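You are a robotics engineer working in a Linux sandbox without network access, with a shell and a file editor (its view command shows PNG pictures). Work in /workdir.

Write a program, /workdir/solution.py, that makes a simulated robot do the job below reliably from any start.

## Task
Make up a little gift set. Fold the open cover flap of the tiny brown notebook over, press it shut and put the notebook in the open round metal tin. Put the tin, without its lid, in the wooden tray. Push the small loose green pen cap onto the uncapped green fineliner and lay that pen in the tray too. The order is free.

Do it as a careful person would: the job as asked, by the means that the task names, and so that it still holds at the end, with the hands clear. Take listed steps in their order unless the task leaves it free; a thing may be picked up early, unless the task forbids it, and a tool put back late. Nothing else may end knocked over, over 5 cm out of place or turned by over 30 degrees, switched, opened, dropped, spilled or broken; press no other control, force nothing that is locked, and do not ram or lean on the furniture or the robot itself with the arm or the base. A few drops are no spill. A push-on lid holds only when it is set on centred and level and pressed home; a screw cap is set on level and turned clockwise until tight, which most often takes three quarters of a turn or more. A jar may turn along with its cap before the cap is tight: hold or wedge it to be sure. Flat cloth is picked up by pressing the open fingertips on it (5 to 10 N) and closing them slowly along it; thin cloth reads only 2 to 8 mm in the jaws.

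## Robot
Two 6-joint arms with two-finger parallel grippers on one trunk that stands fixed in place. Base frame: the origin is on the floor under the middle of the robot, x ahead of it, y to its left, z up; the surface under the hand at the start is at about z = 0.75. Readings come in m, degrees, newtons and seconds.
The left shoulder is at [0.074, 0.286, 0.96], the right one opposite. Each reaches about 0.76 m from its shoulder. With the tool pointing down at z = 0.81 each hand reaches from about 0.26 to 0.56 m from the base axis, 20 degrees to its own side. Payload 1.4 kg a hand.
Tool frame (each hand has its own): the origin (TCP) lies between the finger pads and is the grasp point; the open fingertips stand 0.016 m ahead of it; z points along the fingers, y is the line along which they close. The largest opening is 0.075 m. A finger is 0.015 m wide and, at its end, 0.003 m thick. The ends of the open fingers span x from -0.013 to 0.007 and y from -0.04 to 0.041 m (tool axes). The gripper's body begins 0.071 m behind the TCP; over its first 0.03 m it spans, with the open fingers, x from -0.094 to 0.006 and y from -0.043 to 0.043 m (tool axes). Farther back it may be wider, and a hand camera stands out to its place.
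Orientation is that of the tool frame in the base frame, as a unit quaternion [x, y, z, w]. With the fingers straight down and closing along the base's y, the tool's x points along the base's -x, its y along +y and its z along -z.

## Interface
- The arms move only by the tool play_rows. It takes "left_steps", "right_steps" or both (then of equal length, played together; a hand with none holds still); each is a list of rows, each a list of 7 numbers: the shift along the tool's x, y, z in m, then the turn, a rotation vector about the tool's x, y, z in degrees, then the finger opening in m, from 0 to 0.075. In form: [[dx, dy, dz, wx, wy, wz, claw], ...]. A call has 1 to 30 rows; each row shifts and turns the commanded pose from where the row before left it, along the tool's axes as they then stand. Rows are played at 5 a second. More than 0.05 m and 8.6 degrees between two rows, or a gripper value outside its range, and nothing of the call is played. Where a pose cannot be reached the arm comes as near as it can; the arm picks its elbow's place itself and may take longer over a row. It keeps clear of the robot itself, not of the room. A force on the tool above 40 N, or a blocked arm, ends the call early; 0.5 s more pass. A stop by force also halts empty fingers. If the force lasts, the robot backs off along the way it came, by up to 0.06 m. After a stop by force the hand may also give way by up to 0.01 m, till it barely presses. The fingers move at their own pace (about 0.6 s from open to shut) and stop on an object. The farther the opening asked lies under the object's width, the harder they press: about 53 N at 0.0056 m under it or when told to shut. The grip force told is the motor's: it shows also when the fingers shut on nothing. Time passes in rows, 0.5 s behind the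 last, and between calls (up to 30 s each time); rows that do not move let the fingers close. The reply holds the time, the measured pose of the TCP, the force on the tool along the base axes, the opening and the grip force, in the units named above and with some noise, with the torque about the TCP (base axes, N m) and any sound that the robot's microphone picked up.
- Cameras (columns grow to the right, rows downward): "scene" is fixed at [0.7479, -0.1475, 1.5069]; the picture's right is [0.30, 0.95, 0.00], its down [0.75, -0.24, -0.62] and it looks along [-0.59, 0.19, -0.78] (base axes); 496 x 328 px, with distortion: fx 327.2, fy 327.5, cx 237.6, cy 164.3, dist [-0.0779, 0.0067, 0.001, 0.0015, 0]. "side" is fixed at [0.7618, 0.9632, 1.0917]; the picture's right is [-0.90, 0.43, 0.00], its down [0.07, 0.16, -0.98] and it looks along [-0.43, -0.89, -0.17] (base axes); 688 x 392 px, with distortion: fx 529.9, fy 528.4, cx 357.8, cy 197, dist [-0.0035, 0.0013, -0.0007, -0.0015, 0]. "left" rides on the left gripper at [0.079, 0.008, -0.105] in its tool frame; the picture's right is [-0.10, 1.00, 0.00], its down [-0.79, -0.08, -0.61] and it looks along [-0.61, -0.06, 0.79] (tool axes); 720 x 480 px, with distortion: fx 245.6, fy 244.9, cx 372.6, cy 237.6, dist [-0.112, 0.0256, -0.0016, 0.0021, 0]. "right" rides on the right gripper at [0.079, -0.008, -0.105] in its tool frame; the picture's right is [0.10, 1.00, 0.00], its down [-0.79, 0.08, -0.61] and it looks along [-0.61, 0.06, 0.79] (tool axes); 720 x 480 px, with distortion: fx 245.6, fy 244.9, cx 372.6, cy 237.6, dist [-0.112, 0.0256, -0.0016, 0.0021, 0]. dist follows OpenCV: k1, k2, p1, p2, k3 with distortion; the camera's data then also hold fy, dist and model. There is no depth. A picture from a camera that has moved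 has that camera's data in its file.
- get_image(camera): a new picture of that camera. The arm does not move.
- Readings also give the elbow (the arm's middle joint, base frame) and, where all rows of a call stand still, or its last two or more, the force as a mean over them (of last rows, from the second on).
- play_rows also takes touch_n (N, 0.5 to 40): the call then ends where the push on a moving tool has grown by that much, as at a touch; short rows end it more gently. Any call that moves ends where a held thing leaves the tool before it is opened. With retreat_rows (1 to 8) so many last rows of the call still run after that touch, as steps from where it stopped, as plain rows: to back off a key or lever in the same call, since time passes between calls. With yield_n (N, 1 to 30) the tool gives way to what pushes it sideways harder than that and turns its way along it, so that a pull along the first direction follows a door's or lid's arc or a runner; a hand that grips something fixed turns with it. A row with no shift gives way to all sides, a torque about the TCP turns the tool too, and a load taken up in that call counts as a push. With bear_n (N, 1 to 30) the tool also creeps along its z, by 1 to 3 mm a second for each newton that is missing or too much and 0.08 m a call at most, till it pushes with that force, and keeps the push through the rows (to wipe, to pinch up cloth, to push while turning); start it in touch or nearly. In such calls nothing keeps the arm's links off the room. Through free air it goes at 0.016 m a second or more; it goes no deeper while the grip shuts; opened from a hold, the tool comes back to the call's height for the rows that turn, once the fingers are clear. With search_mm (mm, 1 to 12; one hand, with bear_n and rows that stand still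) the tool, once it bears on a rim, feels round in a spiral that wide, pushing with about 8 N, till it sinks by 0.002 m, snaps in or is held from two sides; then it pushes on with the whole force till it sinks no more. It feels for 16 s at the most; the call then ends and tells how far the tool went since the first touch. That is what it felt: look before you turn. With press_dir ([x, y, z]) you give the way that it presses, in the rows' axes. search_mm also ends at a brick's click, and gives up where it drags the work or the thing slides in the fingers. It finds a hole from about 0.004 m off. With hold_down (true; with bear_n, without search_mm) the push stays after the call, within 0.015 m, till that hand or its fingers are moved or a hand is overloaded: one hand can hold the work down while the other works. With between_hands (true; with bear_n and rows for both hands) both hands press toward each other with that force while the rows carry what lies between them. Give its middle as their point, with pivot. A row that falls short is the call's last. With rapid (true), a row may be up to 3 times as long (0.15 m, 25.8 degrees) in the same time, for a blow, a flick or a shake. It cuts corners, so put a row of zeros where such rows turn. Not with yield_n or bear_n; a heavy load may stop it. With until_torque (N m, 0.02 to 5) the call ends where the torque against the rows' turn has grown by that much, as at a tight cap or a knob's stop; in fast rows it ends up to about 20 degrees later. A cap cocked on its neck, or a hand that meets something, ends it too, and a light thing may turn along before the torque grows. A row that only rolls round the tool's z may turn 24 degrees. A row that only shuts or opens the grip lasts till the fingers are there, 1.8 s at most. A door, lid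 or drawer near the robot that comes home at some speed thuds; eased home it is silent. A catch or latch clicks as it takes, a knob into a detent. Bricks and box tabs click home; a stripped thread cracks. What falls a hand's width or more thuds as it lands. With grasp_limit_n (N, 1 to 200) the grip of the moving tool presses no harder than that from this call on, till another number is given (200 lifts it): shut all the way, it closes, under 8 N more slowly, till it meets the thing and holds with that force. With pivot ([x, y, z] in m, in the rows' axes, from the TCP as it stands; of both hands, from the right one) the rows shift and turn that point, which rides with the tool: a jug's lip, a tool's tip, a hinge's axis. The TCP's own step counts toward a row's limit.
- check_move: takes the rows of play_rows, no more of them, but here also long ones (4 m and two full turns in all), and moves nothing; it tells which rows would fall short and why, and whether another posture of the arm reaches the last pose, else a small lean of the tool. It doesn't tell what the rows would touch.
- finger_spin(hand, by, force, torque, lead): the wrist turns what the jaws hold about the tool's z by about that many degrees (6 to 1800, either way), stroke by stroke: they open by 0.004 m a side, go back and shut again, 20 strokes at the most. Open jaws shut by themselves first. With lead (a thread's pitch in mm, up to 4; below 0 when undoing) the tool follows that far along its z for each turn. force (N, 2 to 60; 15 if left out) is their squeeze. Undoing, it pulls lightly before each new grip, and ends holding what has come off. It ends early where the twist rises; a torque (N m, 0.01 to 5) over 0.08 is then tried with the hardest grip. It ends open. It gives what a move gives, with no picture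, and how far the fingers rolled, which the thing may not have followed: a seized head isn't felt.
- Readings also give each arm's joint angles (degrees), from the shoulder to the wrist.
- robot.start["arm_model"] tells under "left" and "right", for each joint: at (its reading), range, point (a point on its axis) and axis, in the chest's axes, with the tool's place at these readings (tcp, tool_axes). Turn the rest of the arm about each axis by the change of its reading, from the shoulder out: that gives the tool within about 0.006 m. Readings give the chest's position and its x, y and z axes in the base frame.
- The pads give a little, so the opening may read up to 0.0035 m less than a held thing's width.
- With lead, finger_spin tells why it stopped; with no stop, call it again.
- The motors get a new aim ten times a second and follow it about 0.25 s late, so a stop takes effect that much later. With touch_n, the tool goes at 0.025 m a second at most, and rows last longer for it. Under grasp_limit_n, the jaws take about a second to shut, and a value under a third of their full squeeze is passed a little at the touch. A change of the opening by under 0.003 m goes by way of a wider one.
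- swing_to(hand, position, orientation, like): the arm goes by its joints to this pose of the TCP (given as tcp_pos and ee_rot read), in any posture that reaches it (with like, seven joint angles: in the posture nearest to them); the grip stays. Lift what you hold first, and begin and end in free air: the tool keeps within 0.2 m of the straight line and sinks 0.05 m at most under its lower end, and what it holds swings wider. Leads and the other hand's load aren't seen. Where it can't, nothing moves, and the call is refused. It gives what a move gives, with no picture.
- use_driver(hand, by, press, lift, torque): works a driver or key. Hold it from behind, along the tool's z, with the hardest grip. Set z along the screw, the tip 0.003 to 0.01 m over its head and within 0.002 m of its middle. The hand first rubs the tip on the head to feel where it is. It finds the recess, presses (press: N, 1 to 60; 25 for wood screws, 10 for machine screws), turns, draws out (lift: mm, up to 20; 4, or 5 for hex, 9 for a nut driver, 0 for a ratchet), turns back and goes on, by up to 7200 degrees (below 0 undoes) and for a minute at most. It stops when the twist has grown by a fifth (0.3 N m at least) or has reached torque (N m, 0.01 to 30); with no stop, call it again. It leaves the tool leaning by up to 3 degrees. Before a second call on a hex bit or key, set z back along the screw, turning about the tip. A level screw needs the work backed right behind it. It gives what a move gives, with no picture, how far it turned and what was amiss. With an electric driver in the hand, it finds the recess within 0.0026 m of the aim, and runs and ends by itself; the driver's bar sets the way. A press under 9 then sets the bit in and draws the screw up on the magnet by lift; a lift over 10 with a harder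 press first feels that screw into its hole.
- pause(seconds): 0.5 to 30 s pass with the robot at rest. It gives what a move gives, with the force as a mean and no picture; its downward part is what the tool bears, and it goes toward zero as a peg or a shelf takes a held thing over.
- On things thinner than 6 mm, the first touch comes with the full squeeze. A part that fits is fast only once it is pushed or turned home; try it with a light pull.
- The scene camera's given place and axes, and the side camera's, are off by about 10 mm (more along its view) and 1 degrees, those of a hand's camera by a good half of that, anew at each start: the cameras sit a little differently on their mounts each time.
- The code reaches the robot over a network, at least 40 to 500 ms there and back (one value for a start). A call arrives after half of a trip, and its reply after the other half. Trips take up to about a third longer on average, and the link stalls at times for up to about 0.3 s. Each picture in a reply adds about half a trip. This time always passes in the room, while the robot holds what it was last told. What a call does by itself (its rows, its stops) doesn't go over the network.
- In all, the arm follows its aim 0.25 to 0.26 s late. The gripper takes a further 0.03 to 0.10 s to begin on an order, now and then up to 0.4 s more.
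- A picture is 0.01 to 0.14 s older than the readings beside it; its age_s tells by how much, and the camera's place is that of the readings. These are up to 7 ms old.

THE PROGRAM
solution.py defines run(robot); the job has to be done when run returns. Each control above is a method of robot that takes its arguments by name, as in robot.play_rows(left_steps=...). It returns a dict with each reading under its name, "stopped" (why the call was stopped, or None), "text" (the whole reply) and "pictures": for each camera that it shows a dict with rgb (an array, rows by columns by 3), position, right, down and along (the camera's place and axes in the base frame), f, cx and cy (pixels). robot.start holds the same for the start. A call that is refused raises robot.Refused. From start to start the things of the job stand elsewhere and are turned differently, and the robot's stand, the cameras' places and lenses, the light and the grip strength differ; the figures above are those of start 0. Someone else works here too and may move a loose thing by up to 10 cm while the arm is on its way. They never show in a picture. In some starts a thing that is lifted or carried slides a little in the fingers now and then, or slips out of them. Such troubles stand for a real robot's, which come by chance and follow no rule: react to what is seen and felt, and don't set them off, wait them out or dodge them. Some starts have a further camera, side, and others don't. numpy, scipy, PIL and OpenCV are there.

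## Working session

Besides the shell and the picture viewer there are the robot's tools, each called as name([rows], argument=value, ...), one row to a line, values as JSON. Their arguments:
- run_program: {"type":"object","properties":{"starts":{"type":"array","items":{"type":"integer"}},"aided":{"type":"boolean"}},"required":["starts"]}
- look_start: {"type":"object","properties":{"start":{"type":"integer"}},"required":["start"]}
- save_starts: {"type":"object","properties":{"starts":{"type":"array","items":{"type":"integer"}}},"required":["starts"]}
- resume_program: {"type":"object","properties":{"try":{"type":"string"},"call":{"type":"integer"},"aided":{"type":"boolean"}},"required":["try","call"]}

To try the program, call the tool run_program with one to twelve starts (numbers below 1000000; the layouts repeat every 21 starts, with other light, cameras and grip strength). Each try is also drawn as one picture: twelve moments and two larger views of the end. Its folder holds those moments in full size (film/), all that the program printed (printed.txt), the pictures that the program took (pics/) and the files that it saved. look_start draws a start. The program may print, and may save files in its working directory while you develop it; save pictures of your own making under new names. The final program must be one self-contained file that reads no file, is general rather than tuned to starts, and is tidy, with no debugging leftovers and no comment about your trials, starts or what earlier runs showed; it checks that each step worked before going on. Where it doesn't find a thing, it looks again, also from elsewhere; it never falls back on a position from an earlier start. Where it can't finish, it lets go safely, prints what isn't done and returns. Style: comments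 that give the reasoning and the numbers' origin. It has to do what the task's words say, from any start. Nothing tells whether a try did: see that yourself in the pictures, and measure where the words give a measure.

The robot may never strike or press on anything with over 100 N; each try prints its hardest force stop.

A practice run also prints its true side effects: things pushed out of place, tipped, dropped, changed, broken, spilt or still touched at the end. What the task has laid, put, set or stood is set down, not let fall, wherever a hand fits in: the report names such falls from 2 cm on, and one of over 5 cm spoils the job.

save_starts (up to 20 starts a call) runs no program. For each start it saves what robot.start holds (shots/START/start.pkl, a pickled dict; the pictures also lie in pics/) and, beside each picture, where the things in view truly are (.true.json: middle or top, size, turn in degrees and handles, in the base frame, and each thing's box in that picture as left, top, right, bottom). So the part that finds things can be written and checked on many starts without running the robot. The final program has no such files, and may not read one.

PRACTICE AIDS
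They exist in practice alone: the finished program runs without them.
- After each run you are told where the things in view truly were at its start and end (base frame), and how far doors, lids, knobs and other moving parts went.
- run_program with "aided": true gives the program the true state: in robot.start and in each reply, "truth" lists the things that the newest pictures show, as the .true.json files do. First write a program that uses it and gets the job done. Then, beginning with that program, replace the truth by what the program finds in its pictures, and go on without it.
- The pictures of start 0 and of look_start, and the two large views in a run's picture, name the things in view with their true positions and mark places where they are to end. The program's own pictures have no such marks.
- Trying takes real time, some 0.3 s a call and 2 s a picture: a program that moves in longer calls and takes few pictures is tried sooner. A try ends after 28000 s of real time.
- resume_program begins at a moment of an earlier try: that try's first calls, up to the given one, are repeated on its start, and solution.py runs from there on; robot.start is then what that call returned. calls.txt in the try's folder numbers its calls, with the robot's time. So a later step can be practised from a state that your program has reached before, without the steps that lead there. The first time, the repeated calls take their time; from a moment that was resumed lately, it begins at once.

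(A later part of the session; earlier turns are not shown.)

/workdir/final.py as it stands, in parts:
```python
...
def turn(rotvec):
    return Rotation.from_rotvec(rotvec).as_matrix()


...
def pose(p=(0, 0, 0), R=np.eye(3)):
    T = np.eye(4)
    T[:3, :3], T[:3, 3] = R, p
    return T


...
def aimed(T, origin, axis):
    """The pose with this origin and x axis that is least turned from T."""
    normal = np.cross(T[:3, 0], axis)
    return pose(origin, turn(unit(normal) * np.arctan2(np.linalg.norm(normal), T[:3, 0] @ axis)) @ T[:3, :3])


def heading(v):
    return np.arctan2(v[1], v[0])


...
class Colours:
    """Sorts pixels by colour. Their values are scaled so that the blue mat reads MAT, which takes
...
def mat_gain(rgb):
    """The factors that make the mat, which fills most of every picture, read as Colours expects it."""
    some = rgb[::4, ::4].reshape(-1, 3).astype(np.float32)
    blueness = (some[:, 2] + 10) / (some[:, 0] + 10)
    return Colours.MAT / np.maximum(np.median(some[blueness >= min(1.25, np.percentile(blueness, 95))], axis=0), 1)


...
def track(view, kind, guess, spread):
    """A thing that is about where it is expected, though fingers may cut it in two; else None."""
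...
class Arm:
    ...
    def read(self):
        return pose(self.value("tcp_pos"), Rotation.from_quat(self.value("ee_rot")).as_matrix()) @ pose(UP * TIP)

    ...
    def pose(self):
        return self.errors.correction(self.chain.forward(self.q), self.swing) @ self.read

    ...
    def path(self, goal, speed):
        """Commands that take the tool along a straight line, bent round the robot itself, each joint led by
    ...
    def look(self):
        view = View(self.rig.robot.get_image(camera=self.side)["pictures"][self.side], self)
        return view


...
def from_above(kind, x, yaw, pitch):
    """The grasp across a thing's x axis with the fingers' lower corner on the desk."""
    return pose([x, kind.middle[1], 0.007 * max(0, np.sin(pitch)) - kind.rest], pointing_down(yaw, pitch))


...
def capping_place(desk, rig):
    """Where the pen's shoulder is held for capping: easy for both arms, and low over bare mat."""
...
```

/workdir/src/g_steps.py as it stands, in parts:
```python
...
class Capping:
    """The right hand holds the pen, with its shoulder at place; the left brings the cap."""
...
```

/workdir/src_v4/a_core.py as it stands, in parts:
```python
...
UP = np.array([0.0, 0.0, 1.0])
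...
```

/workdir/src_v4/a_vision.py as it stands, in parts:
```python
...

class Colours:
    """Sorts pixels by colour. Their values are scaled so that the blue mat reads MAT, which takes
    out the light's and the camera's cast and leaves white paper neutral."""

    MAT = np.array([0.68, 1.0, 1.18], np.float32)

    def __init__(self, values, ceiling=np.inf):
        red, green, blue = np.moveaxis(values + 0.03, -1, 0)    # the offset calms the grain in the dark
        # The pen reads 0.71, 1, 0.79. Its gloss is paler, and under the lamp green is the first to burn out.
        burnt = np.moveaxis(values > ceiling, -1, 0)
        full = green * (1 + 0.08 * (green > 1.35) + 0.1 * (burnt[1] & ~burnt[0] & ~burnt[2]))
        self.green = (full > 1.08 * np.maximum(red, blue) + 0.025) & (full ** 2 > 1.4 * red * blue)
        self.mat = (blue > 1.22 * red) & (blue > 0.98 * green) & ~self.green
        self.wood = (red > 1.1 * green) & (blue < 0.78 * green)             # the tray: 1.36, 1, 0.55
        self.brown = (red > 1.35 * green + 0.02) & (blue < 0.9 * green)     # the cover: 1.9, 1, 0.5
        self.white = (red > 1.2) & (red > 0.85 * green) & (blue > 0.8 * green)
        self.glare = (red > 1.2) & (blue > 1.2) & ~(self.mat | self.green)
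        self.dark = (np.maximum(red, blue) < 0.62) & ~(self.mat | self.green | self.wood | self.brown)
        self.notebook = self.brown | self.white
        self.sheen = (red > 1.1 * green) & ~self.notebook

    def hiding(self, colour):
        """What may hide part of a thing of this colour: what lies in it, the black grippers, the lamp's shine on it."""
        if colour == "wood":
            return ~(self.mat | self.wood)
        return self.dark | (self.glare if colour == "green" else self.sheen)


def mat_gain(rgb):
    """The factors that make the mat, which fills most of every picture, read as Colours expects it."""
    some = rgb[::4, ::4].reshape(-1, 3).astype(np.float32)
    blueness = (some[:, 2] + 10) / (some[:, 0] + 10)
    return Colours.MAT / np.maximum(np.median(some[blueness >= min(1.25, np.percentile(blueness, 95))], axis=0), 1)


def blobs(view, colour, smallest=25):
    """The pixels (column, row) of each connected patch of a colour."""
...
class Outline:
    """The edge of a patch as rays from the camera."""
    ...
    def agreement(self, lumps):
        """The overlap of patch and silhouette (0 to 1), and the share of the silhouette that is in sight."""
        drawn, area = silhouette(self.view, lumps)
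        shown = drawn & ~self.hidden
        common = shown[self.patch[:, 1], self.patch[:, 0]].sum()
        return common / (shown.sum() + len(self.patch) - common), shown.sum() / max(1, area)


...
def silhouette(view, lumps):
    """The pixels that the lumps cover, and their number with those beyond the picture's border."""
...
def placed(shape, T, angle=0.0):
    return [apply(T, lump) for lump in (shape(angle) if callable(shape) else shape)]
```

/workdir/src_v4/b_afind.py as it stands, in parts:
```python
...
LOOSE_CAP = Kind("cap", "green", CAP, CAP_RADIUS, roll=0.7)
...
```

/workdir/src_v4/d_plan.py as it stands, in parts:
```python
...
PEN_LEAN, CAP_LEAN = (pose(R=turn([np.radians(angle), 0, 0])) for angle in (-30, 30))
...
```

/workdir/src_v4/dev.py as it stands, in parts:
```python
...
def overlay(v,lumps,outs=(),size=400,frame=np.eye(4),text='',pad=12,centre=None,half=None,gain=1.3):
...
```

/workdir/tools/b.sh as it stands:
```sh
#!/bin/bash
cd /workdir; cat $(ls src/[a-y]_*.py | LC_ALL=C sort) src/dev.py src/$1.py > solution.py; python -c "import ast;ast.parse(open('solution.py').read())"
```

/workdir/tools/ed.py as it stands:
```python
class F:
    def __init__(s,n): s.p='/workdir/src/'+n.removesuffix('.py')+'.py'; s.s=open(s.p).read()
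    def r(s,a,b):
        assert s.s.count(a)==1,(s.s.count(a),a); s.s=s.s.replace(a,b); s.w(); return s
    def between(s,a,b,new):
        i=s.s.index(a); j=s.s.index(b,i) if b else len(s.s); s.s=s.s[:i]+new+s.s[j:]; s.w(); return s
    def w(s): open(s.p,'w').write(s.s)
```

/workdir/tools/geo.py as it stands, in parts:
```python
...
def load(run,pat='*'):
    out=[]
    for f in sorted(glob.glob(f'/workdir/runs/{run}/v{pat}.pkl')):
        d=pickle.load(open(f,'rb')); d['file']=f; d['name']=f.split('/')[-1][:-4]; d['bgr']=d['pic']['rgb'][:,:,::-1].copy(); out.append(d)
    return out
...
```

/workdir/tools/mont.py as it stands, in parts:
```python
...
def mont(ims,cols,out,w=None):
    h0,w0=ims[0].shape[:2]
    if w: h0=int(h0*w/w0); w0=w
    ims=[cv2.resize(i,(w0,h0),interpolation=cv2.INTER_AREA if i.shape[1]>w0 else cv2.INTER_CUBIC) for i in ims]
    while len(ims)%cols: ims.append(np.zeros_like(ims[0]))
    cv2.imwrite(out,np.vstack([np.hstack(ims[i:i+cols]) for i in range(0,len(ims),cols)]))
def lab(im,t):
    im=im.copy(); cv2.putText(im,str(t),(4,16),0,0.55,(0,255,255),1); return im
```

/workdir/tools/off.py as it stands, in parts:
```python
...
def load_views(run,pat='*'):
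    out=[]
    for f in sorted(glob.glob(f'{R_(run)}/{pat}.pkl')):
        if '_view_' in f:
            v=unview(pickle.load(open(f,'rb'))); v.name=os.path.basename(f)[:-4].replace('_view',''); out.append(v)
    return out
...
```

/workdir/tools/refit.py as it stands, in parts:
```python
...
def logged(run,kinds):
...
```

View /workdir/v/a.png

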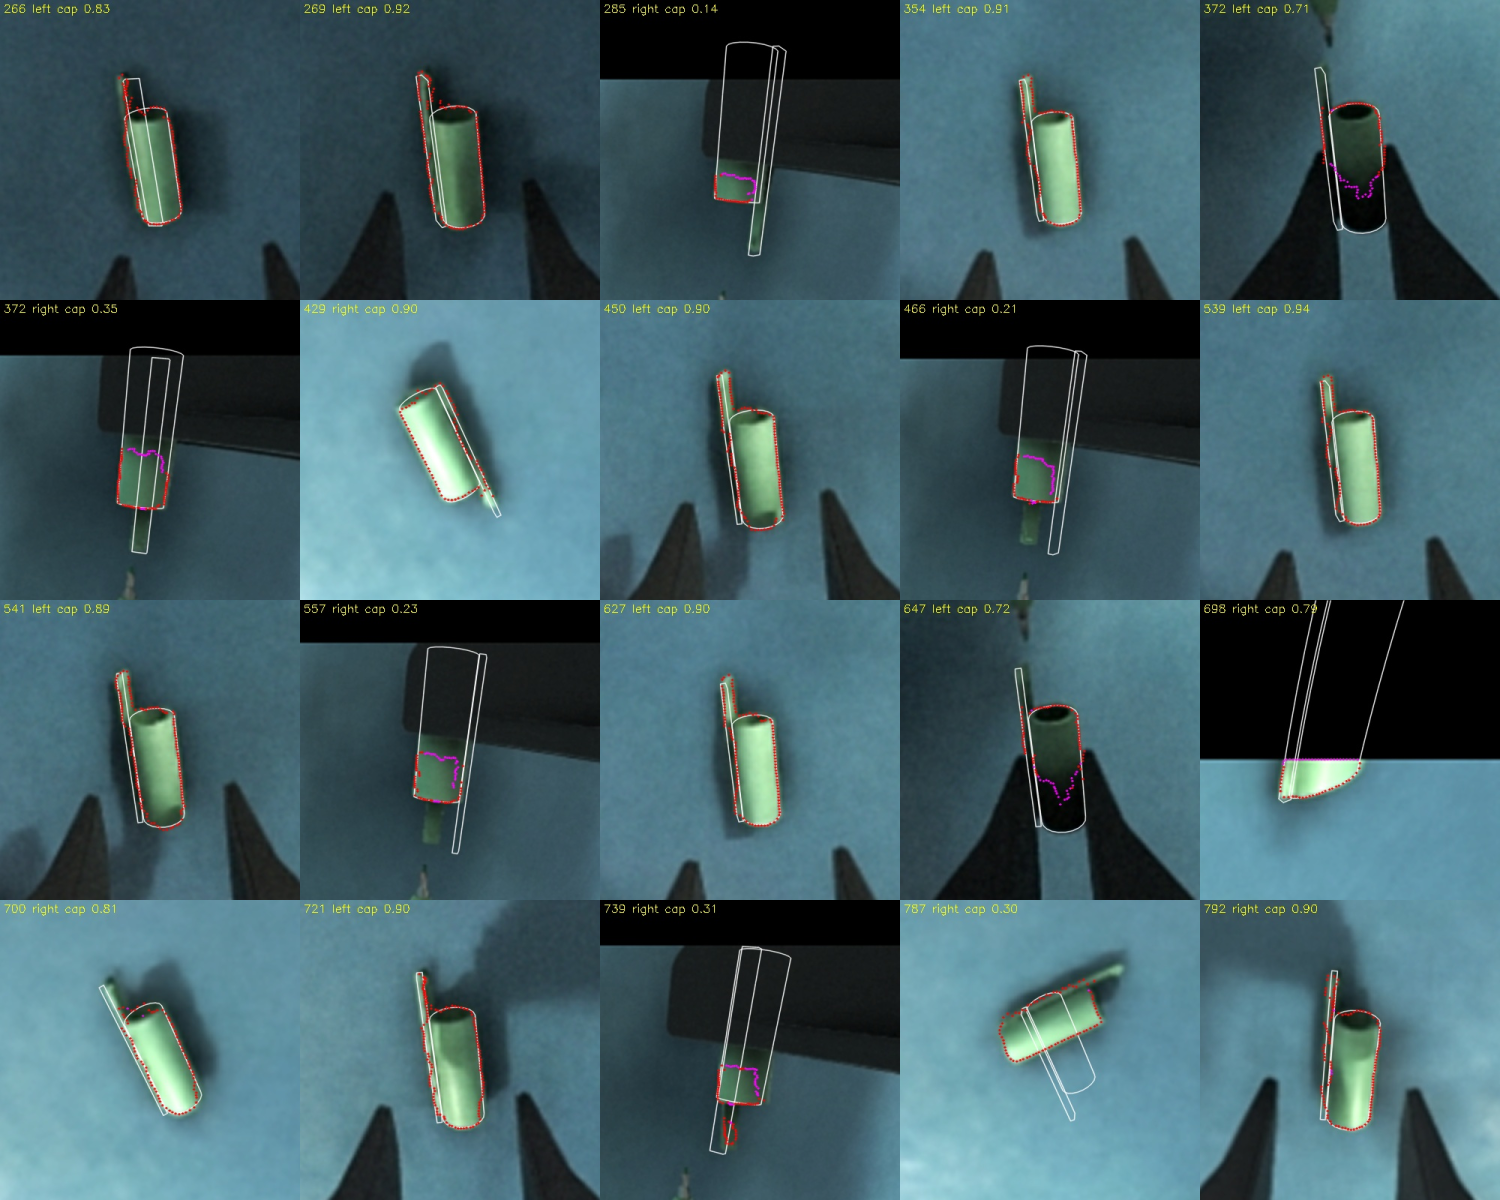

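```bash
cd /workdir && cat > /tmp/a.py <<'E'
exec(open('/workdir/tools/off.py').read())
ims=[]
for pat in ('284*','285*','647*','739*'):
    v=load_views('033_start21',pat)[0]; c=v.colours; print(v.name,1/v.gain)
    k=np.zeros(v.rgb.shape,np.uint8); k[c.mat]=(160,60,0); k[c.dark]=(70,70,70); k[c.green]=(0,255,0); k[~(c.mat|c.dark|c.green)]=(255,0,255)
    ims+=[lab(cv2.resize((255*(v.rgb[:,:,::-1]/255)**0.7).astype(np.uint8),(600,400)),v.name),cv2.resize(k,(600,400))]
mont(ims[:6],2,'/workdir/v/a.png')
E
python /tmp/a.py
```

```text
284_left_ [73.5294 75.     71.1864]
285_right_ [152.9412 152.     136.4407]
647_right_ [145.5882 146.     130.5085]
739_right_ [150.     150.     134.7458]
```

View /workdir/v/a.png

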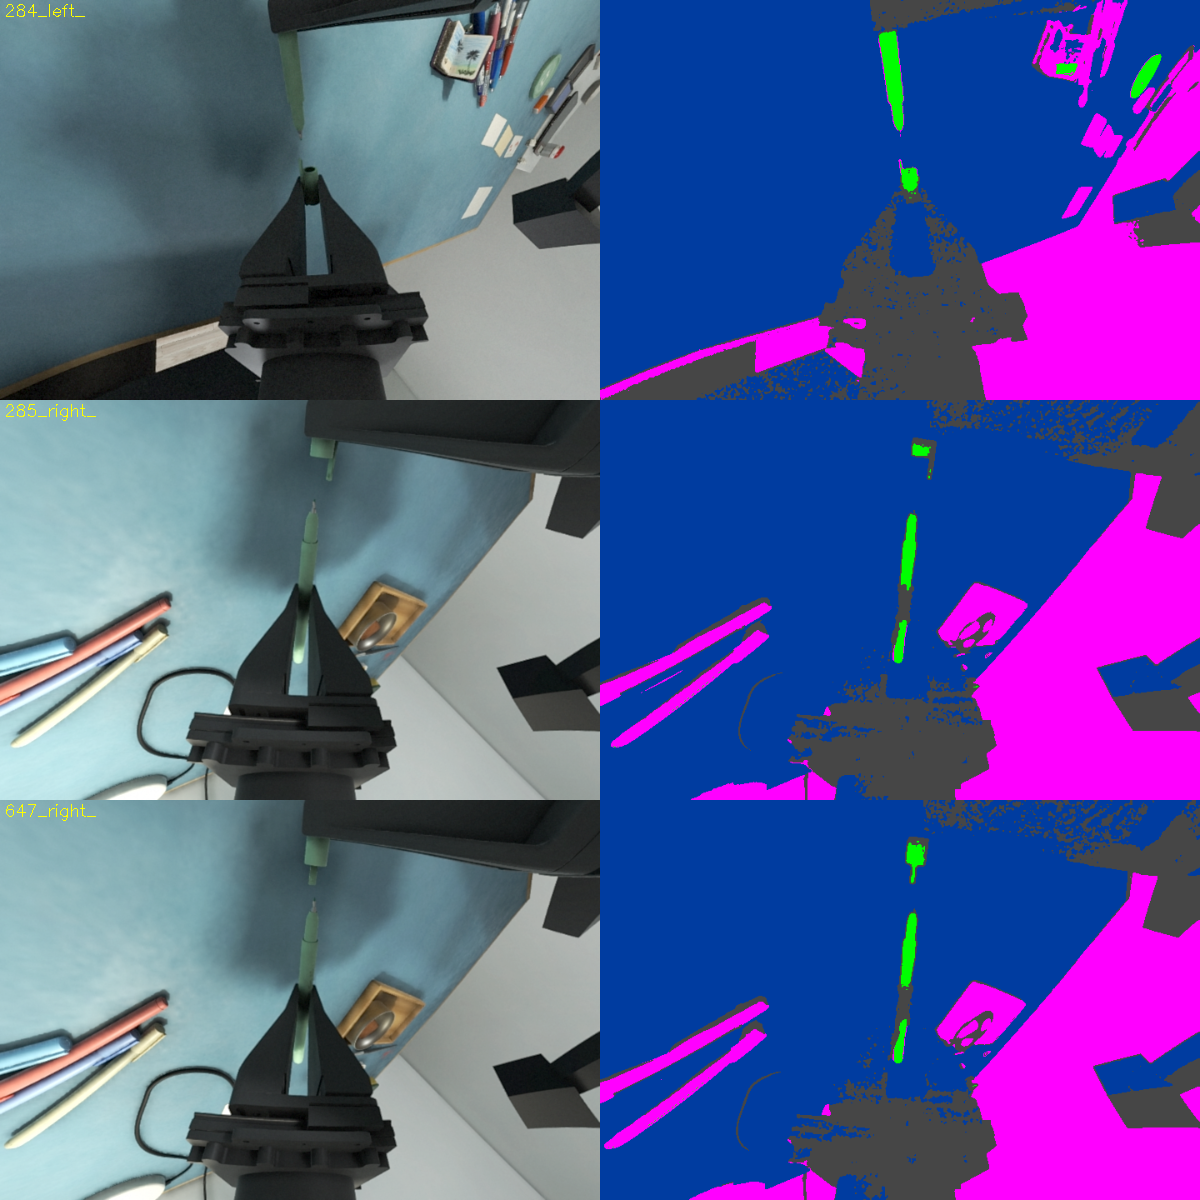

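```bash
cd /workdir && cat tools/refit.py; cat > /tmp/a.py <<'E'
exec(open('/workdir/tools/off.py').read())
for run,pat in (('033_start21','285*'),('033_start21','284*'),('029_start17','193*'),('029_start16','190*')):
    v=load_views(run,pat)[0]; print(v.name,(Colours.MAT/v.gain).round())
    f=lambda x,y,r=4:np.median(v.rgb[y-r:y+r,x-r:x+r].reshape(-1,3),axis=0)
    print('  local mat',(Colours.MAT/mat_gain(v.rgb[20:220,280:470])).round(),'own finger',f(335,295),'far finger',f(420,15),'pen',f(372,180,2),'cap',f(383,60,2))
E
python /tmp/a.py
```

```text
exec(open('/workdir/tools/off.py').read())
import re
def logged(run,kinds):
    V={v.name:v for v in load_views(run)}
    for l in open(R_(run)+'/log.txt'):
        m=re.match(r'\s+fit\[(\d+)\] (\w+) ([a-z ]+) \[(.*?)\] yaw (\S+) tilt \[(.*?)\] par (\S+) sc (\S+) (\S+)',l)
        if not m or m[3] not in kinds: continue
        n=int(m[1]); v=V.get(f'{n:03d}_{m[2]}_') or V.get(f'{n-1:03d}_{m[2]}_')
        if v is None: continue
        p=np.array(m[4].split(),float)/1000; t=np.radians(np.array(m[6].split(),float))
        T=pose(p,turn(UP*np.radians(float(m[5])))@turn([0,-t[0],0])@turn([t[1],0,0]))
        yield n,(v if p[2]>0.5 else v.in_frame(v.tool)),_kinds()[m[3]],T,float(m[8]),float(m[9])
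285_right_ [104. 152. 161.]
  local mat [45. 66. 74.] own finger [16.  18.5 19. ] far finger [20. 22. 22.] pen [51. 80. 60.] cap [57.5 90.  68.5]
284_left_ [50. 75. 84.]
  local mat [ 63.  97. 106.] own finger [13.  15.5 15. ] far finger [10. 13. 13.] pen [ 63.5  97.5 107. ] cap [ 64.   99.  107.5]
193_right_ [ 86. 135. 148.]
  local mat [53. 88. 97.] own finger [17. 20. 21.] far finger [15.  17.5 18. ] pen [45.  74.5 56.5] cap [26.  42.5 44.5]
190_right_ [ 89. 127. 141.]
  local mat [ 72. 101. 113.] own finger [16. 18. 17.] far finger [43. 43. 42.] pen [55.5 84.  62.5] cap [132.  184.5 145. ]
```

```bash
cd /workdir && cat > /tmp/a.py <<'E'
exec(open('/workdir/tools/refit.py').read())
import inspect
src=open('/workdir/src/a_vision.py').read(); src=src[src.index('class Colours'):src.index('def mat_gain')]
def variant(s):
    d=dict(np=np); exec(s,d); return d['Colours']
C0=variant(src); C1=variant(src.replace('blue > 1.22 * red','blue > 1.16 * red + 0.05'))
rows=[]
for d in sorted(glob.glob('/workdir/runs/02[789]_*')+glob.glob('/workdir/runs/033_*')):
    run=os.path.basename(d)
    for n,v,kind,T,sc,ins in logged(run,('cap','pen')):
        if T[2,3]<0.78: continue
        out=[]
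        for C,local in ((C0,0),(C1,0),(C1,1)):
            v.gain=mat_gain(v.rgb[:220,280:470] if local else v.rgb); v.colours=C(cv2.GaussianBlur(v.values,(0,0),0.9),246*v.gain)
            expected=cv2.dilate(silhouette(v,placed(kind.shape,T))[0].astype(np.uint8),np.ones((21,21)))
            P=[p for p in blobs(v,'green',12) if expected[p[:,1],p[:,0]].mean()>0.3]
            out+=list(Outline(v,np.vstack(P),'green').agreement(placed(kind.shape,T))) if P else [0,0]
        rows.append((run,n,v.side,kind.name,out))
for side in('left','right'):
  for k in('cap','pen'):
    A=np.array([r[4] for r in rows if r[2:4]==(side,k)]); print(side,k,len(A),'score p0/10/50',np.percentile(A[:,::2],[0,10,50],axis=0).T.round(2).tolist(),'seen',np.percentile(A[:,::2]*A[:,1::2],[0,50],axis=0).T.round(2).tolist())
for r in sorted(rows,key=lambda r:r[4][4])[:8]: print(r[:4],np.round(r[4],2))
E
time python /tmp/a.py
```

```text
left cap 66 score p0/10/50 [[0.58, 0.7, 0.83], [0.6, 0.73, 0.85], [0.59, 0.71, 0.84]] seen [[0.43, 0.61], [0.42, 0.61], [0.36, 0.58]]
left pen 66 score p0/10/50 [[0.8, 0.83, 0.87], [0.8, 0.84, 0.88], [0.83, 0.84, 0.88]] seen [[0.19, 0.23], [0.19, 0.23], [0.19, 0.22]]
right cap 66 score p0/10/50 [[0.14, 0.6, 0.9], [0.52, 0.68, 0.91], [0.59, 0.73, 0.87]] seen [[0.07, 0.33], [0.07, 0.33], [0.18, 0.36]]
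right pen 66 score p0/10/50 [[0.83, 0.86, 0.9], [0.84, 0.87, 0.9], [0.84, 0.86, 0.88]] seen [[0.51, 0.67], [0.51, 0.67], [0.64, 0.74]]
('033_start21', 739, 'left', 'cap') [0.58 0.73 0.6  0.71 0.59 0.61]
('029_start11', 218, 'right', 'cap') [0.59 0.3  0.59 0.3  0.59 0.3 ]
('033_start21', 466, 'right', 'cap') [0.21 0.66 0.52 0.26 0.6  0.42]
('033_start21', 372, 'right', 'cap') [0.28 0.71 0.61 0.32 0.64 0.45]
('033_start21', 557, 'right', 'cap') [0.23 0.73 0.6  0.27 0.65 0.42]
('027_start10', 204, 'right', 'cap') [0.67 0.44 0.67 0.44 0.65 0.44]
('029_start17', 312, 'right', 'cap') [0.69 0.31 0.69 0.31 0.66 0.33]
('028_start6', 178, 'left', 'cap') [0.67 0.9  0.67 0.9  0.67 0.89]
real	0m53.972s
user	0m45.930s
sys	0m5.366s
```

```bash
cd /workdir && python - <<'E'
exec(open('/workdir/tools/ed.py').read())
F('a_vision').r("        self.mat = (blue > 1.22 * red) & (blue > 0.98 * green) & ~self.green\n","        self.mat = (blue > 1.16 * red + 0.05) & (blue > 0.98 * green) & ~self.green     # bluer than the fingers that it tints\n")
f=F('a_core')
f.r('''        self.gain = mat_gain(self.rgb)
        self.colours = Colours(cv2.GaussianBlur(self.values, (0, 0), 0.9), 246 * self.gain)
''','''        self.balance(self.rgb)
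''').r('''    @property
    def values(self):''','''    def balance(self, part):
        """Sort the pixels by colour, judged by how the mat looks in this part of the picture."""
        self.gain = mat_gain(part)
        self.colours = Colours(cv2.GaussianBlur(self.values, (0, 0), 0.9), 246 * self.gain)

    @property
    def values(self):''')
F('b_afind').r("def track(view, kind, guess, spread):","def track(view, kind, guess, spread, least_score=0.6):").r("    return seen if seen.score > 0.6 else None","    return seen if seen.score > least_score else None")
f=F('g_steps')
f.r('''        views = [arm.look() for arm in self.rig.arms]
''','''        views = [arm.look() for arm in self.rig.arms]
        for view in views:
            view.balance(view.rgb[:220, 280:470])       # ahead of the fingers, in the shade of both hands
''').r("arm.load.roll, 0.05, 0.05]) for view in views]","arm.load.roll, 0.05, 0.05], 0.35) for view in views]")
f.r('''    cover_pressed = False

''','''    def __init__(self, rig, desk):
        super().__init__(rig, desk)
        self.cover_pressed, self.capping_places = False, []

''').r('''        capping = Capping(self.rig, capping_place(desk, self.rig))
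''','''        self.capping_places.append(capping_place(desk, self.rig, self.capping_places))
        capping = Capping(self.rig, self.capping_places[-1])
''')
f=F('d_plan')
f.r("from_above(LOOSE_CAP, 0.017, 0, 0)","from_above(LOOSE_CAP, 0.019, 0, 0)")
f.r('''def capping_place(desk, rig):
    """Where the pen's shoulder is held for capping: easy for both arms, and low over bare mat."""''','''def capping_place(desk, rig, tried):
    """Where the pen's shoulder is held for capping: easy for both arms, low over bare mat, and
    in other light than at the places that were tried in vain."""''')
f.r("    # The cap runs straightest","    cost += sum(3 * (np.linalg.norm((places - place)[:, :3, 3], axis=1) < 0.06) for place in tried)\n    # The cap runs straightest")
E
cat > /tmp/a.py <<'E'
exec(open('/workdir/tools/refit.py').read())
ims=[]; rows={}
for d in sorted(glob.glob('/workdir/runs/02[89]_*')+glob.glob('/workdir/runs/033_*')):
    run=os.path.basename(d)
    for n,v,kind,T,sc,ins in logged(run,('cap','pen','capped pen','shut notebook','tray')):
        if kind.name in('cap','pen') and T[2,3]>0.78:
            if run=='033_start21' and kind.name=='cap':
                v.balance(v.rgb[:220,280:470]); T0=aimed(pose(R=turn(UP*heading(T[:3,0])))@CAP_LEAN,T[:3,3],T[:3,0]); s=track(v,kind,T0,[.004,.004,.004,.7,.05,.05],0)
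                ims.append(overlay(v,placed(kind.shape,s.pose),[s.outline],pad=25,text=f'{n} {v.side} {s.score:.2f}'))
            continue
        expected=cv2.dilate(silhouette(v,placed(kind.shape,T))[0].astype(np.uint8),np.ones((21,21))); out=[]
        for old in (1,0):
            v.balance(v.rgb); c=v.colours
            if old:
                r,g,b=np.moveaxis(cv2.GaussianBlur(v.values,(0,0),0.9)+.03,-1,0); c.mat=(b>1.22*r)&(b>.98*g)&~c.green; c.dark=(np.maximum(r,b)<.62)&~(c.mat|c.green|c.wood|c.brown)
            P=[p for p in blobs(v,kind.colour,12) if expected[p[:,1],p[:,0]].mean()>0.3]
            out+=list(Outline(v,np.vstack(P),kind.colour).agreement(placed(kind.shape,T))) if P else [0,0]
        rows.setdefault(kind.name,[]).append(out)
for k,A in rows.items(): A=np.array(A); print(k,len(A),'dscore',np.percentile(A[:,2]-A[:,0],[0,50,100]).round(3),'dsight',np.percentile(A[:,3]-A[:,1],[0,50,100]).round(3))
mont(ims,4,'/workdir/v/a.png',330)
E
time python /tmp/a.py
```

```text
shut notebook 275 dscore [0.    0.    0.007] dsight [-0.007  0.     0.   ]
tray 223 dscore [-0.     0.     0.034] dsight [-0.027  0.     0.   ]
pen 314 dscore [0.    0.    0.014] dsight [-0.014  0.     0.   ]
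capped pen 295 dscore [0.    0.    0.074] dsight [-0.073  0.     0.   ]
cap 103 dscore [0.    0.    0.015] dsight [-0.015  0.     0.   ]
real	1m7.425s
user	1m4.674s
sys	0m2.442s
```

View /workdir/v/a.png

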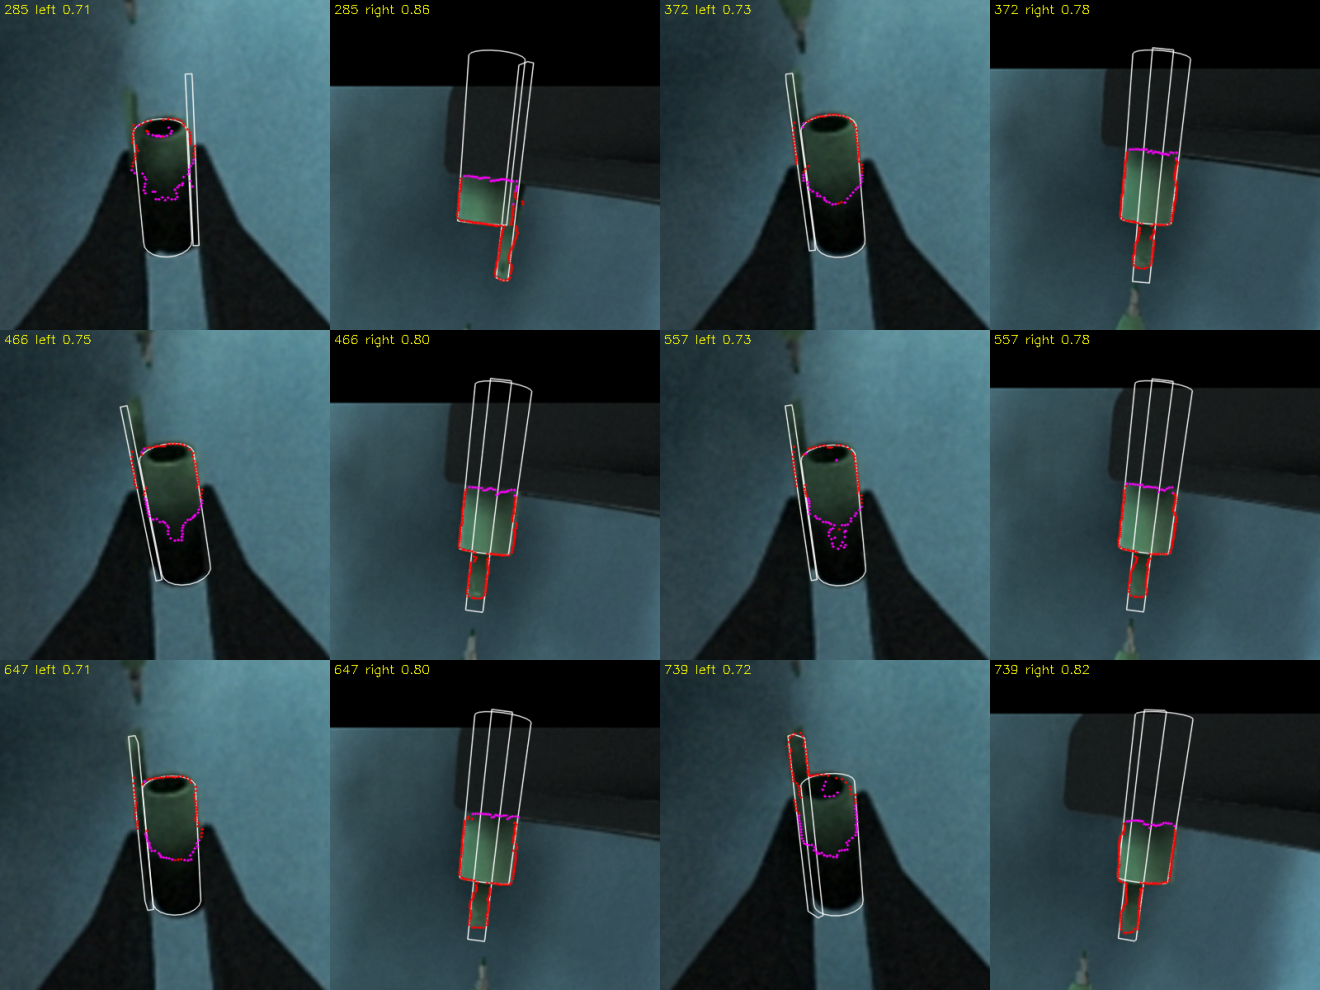

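```bash
cd /workdir && python tools/final.py; tools/b.sh e9
```

```text
unused []
undefined set()
1950 lines; longer than 120: 19 max 141
```

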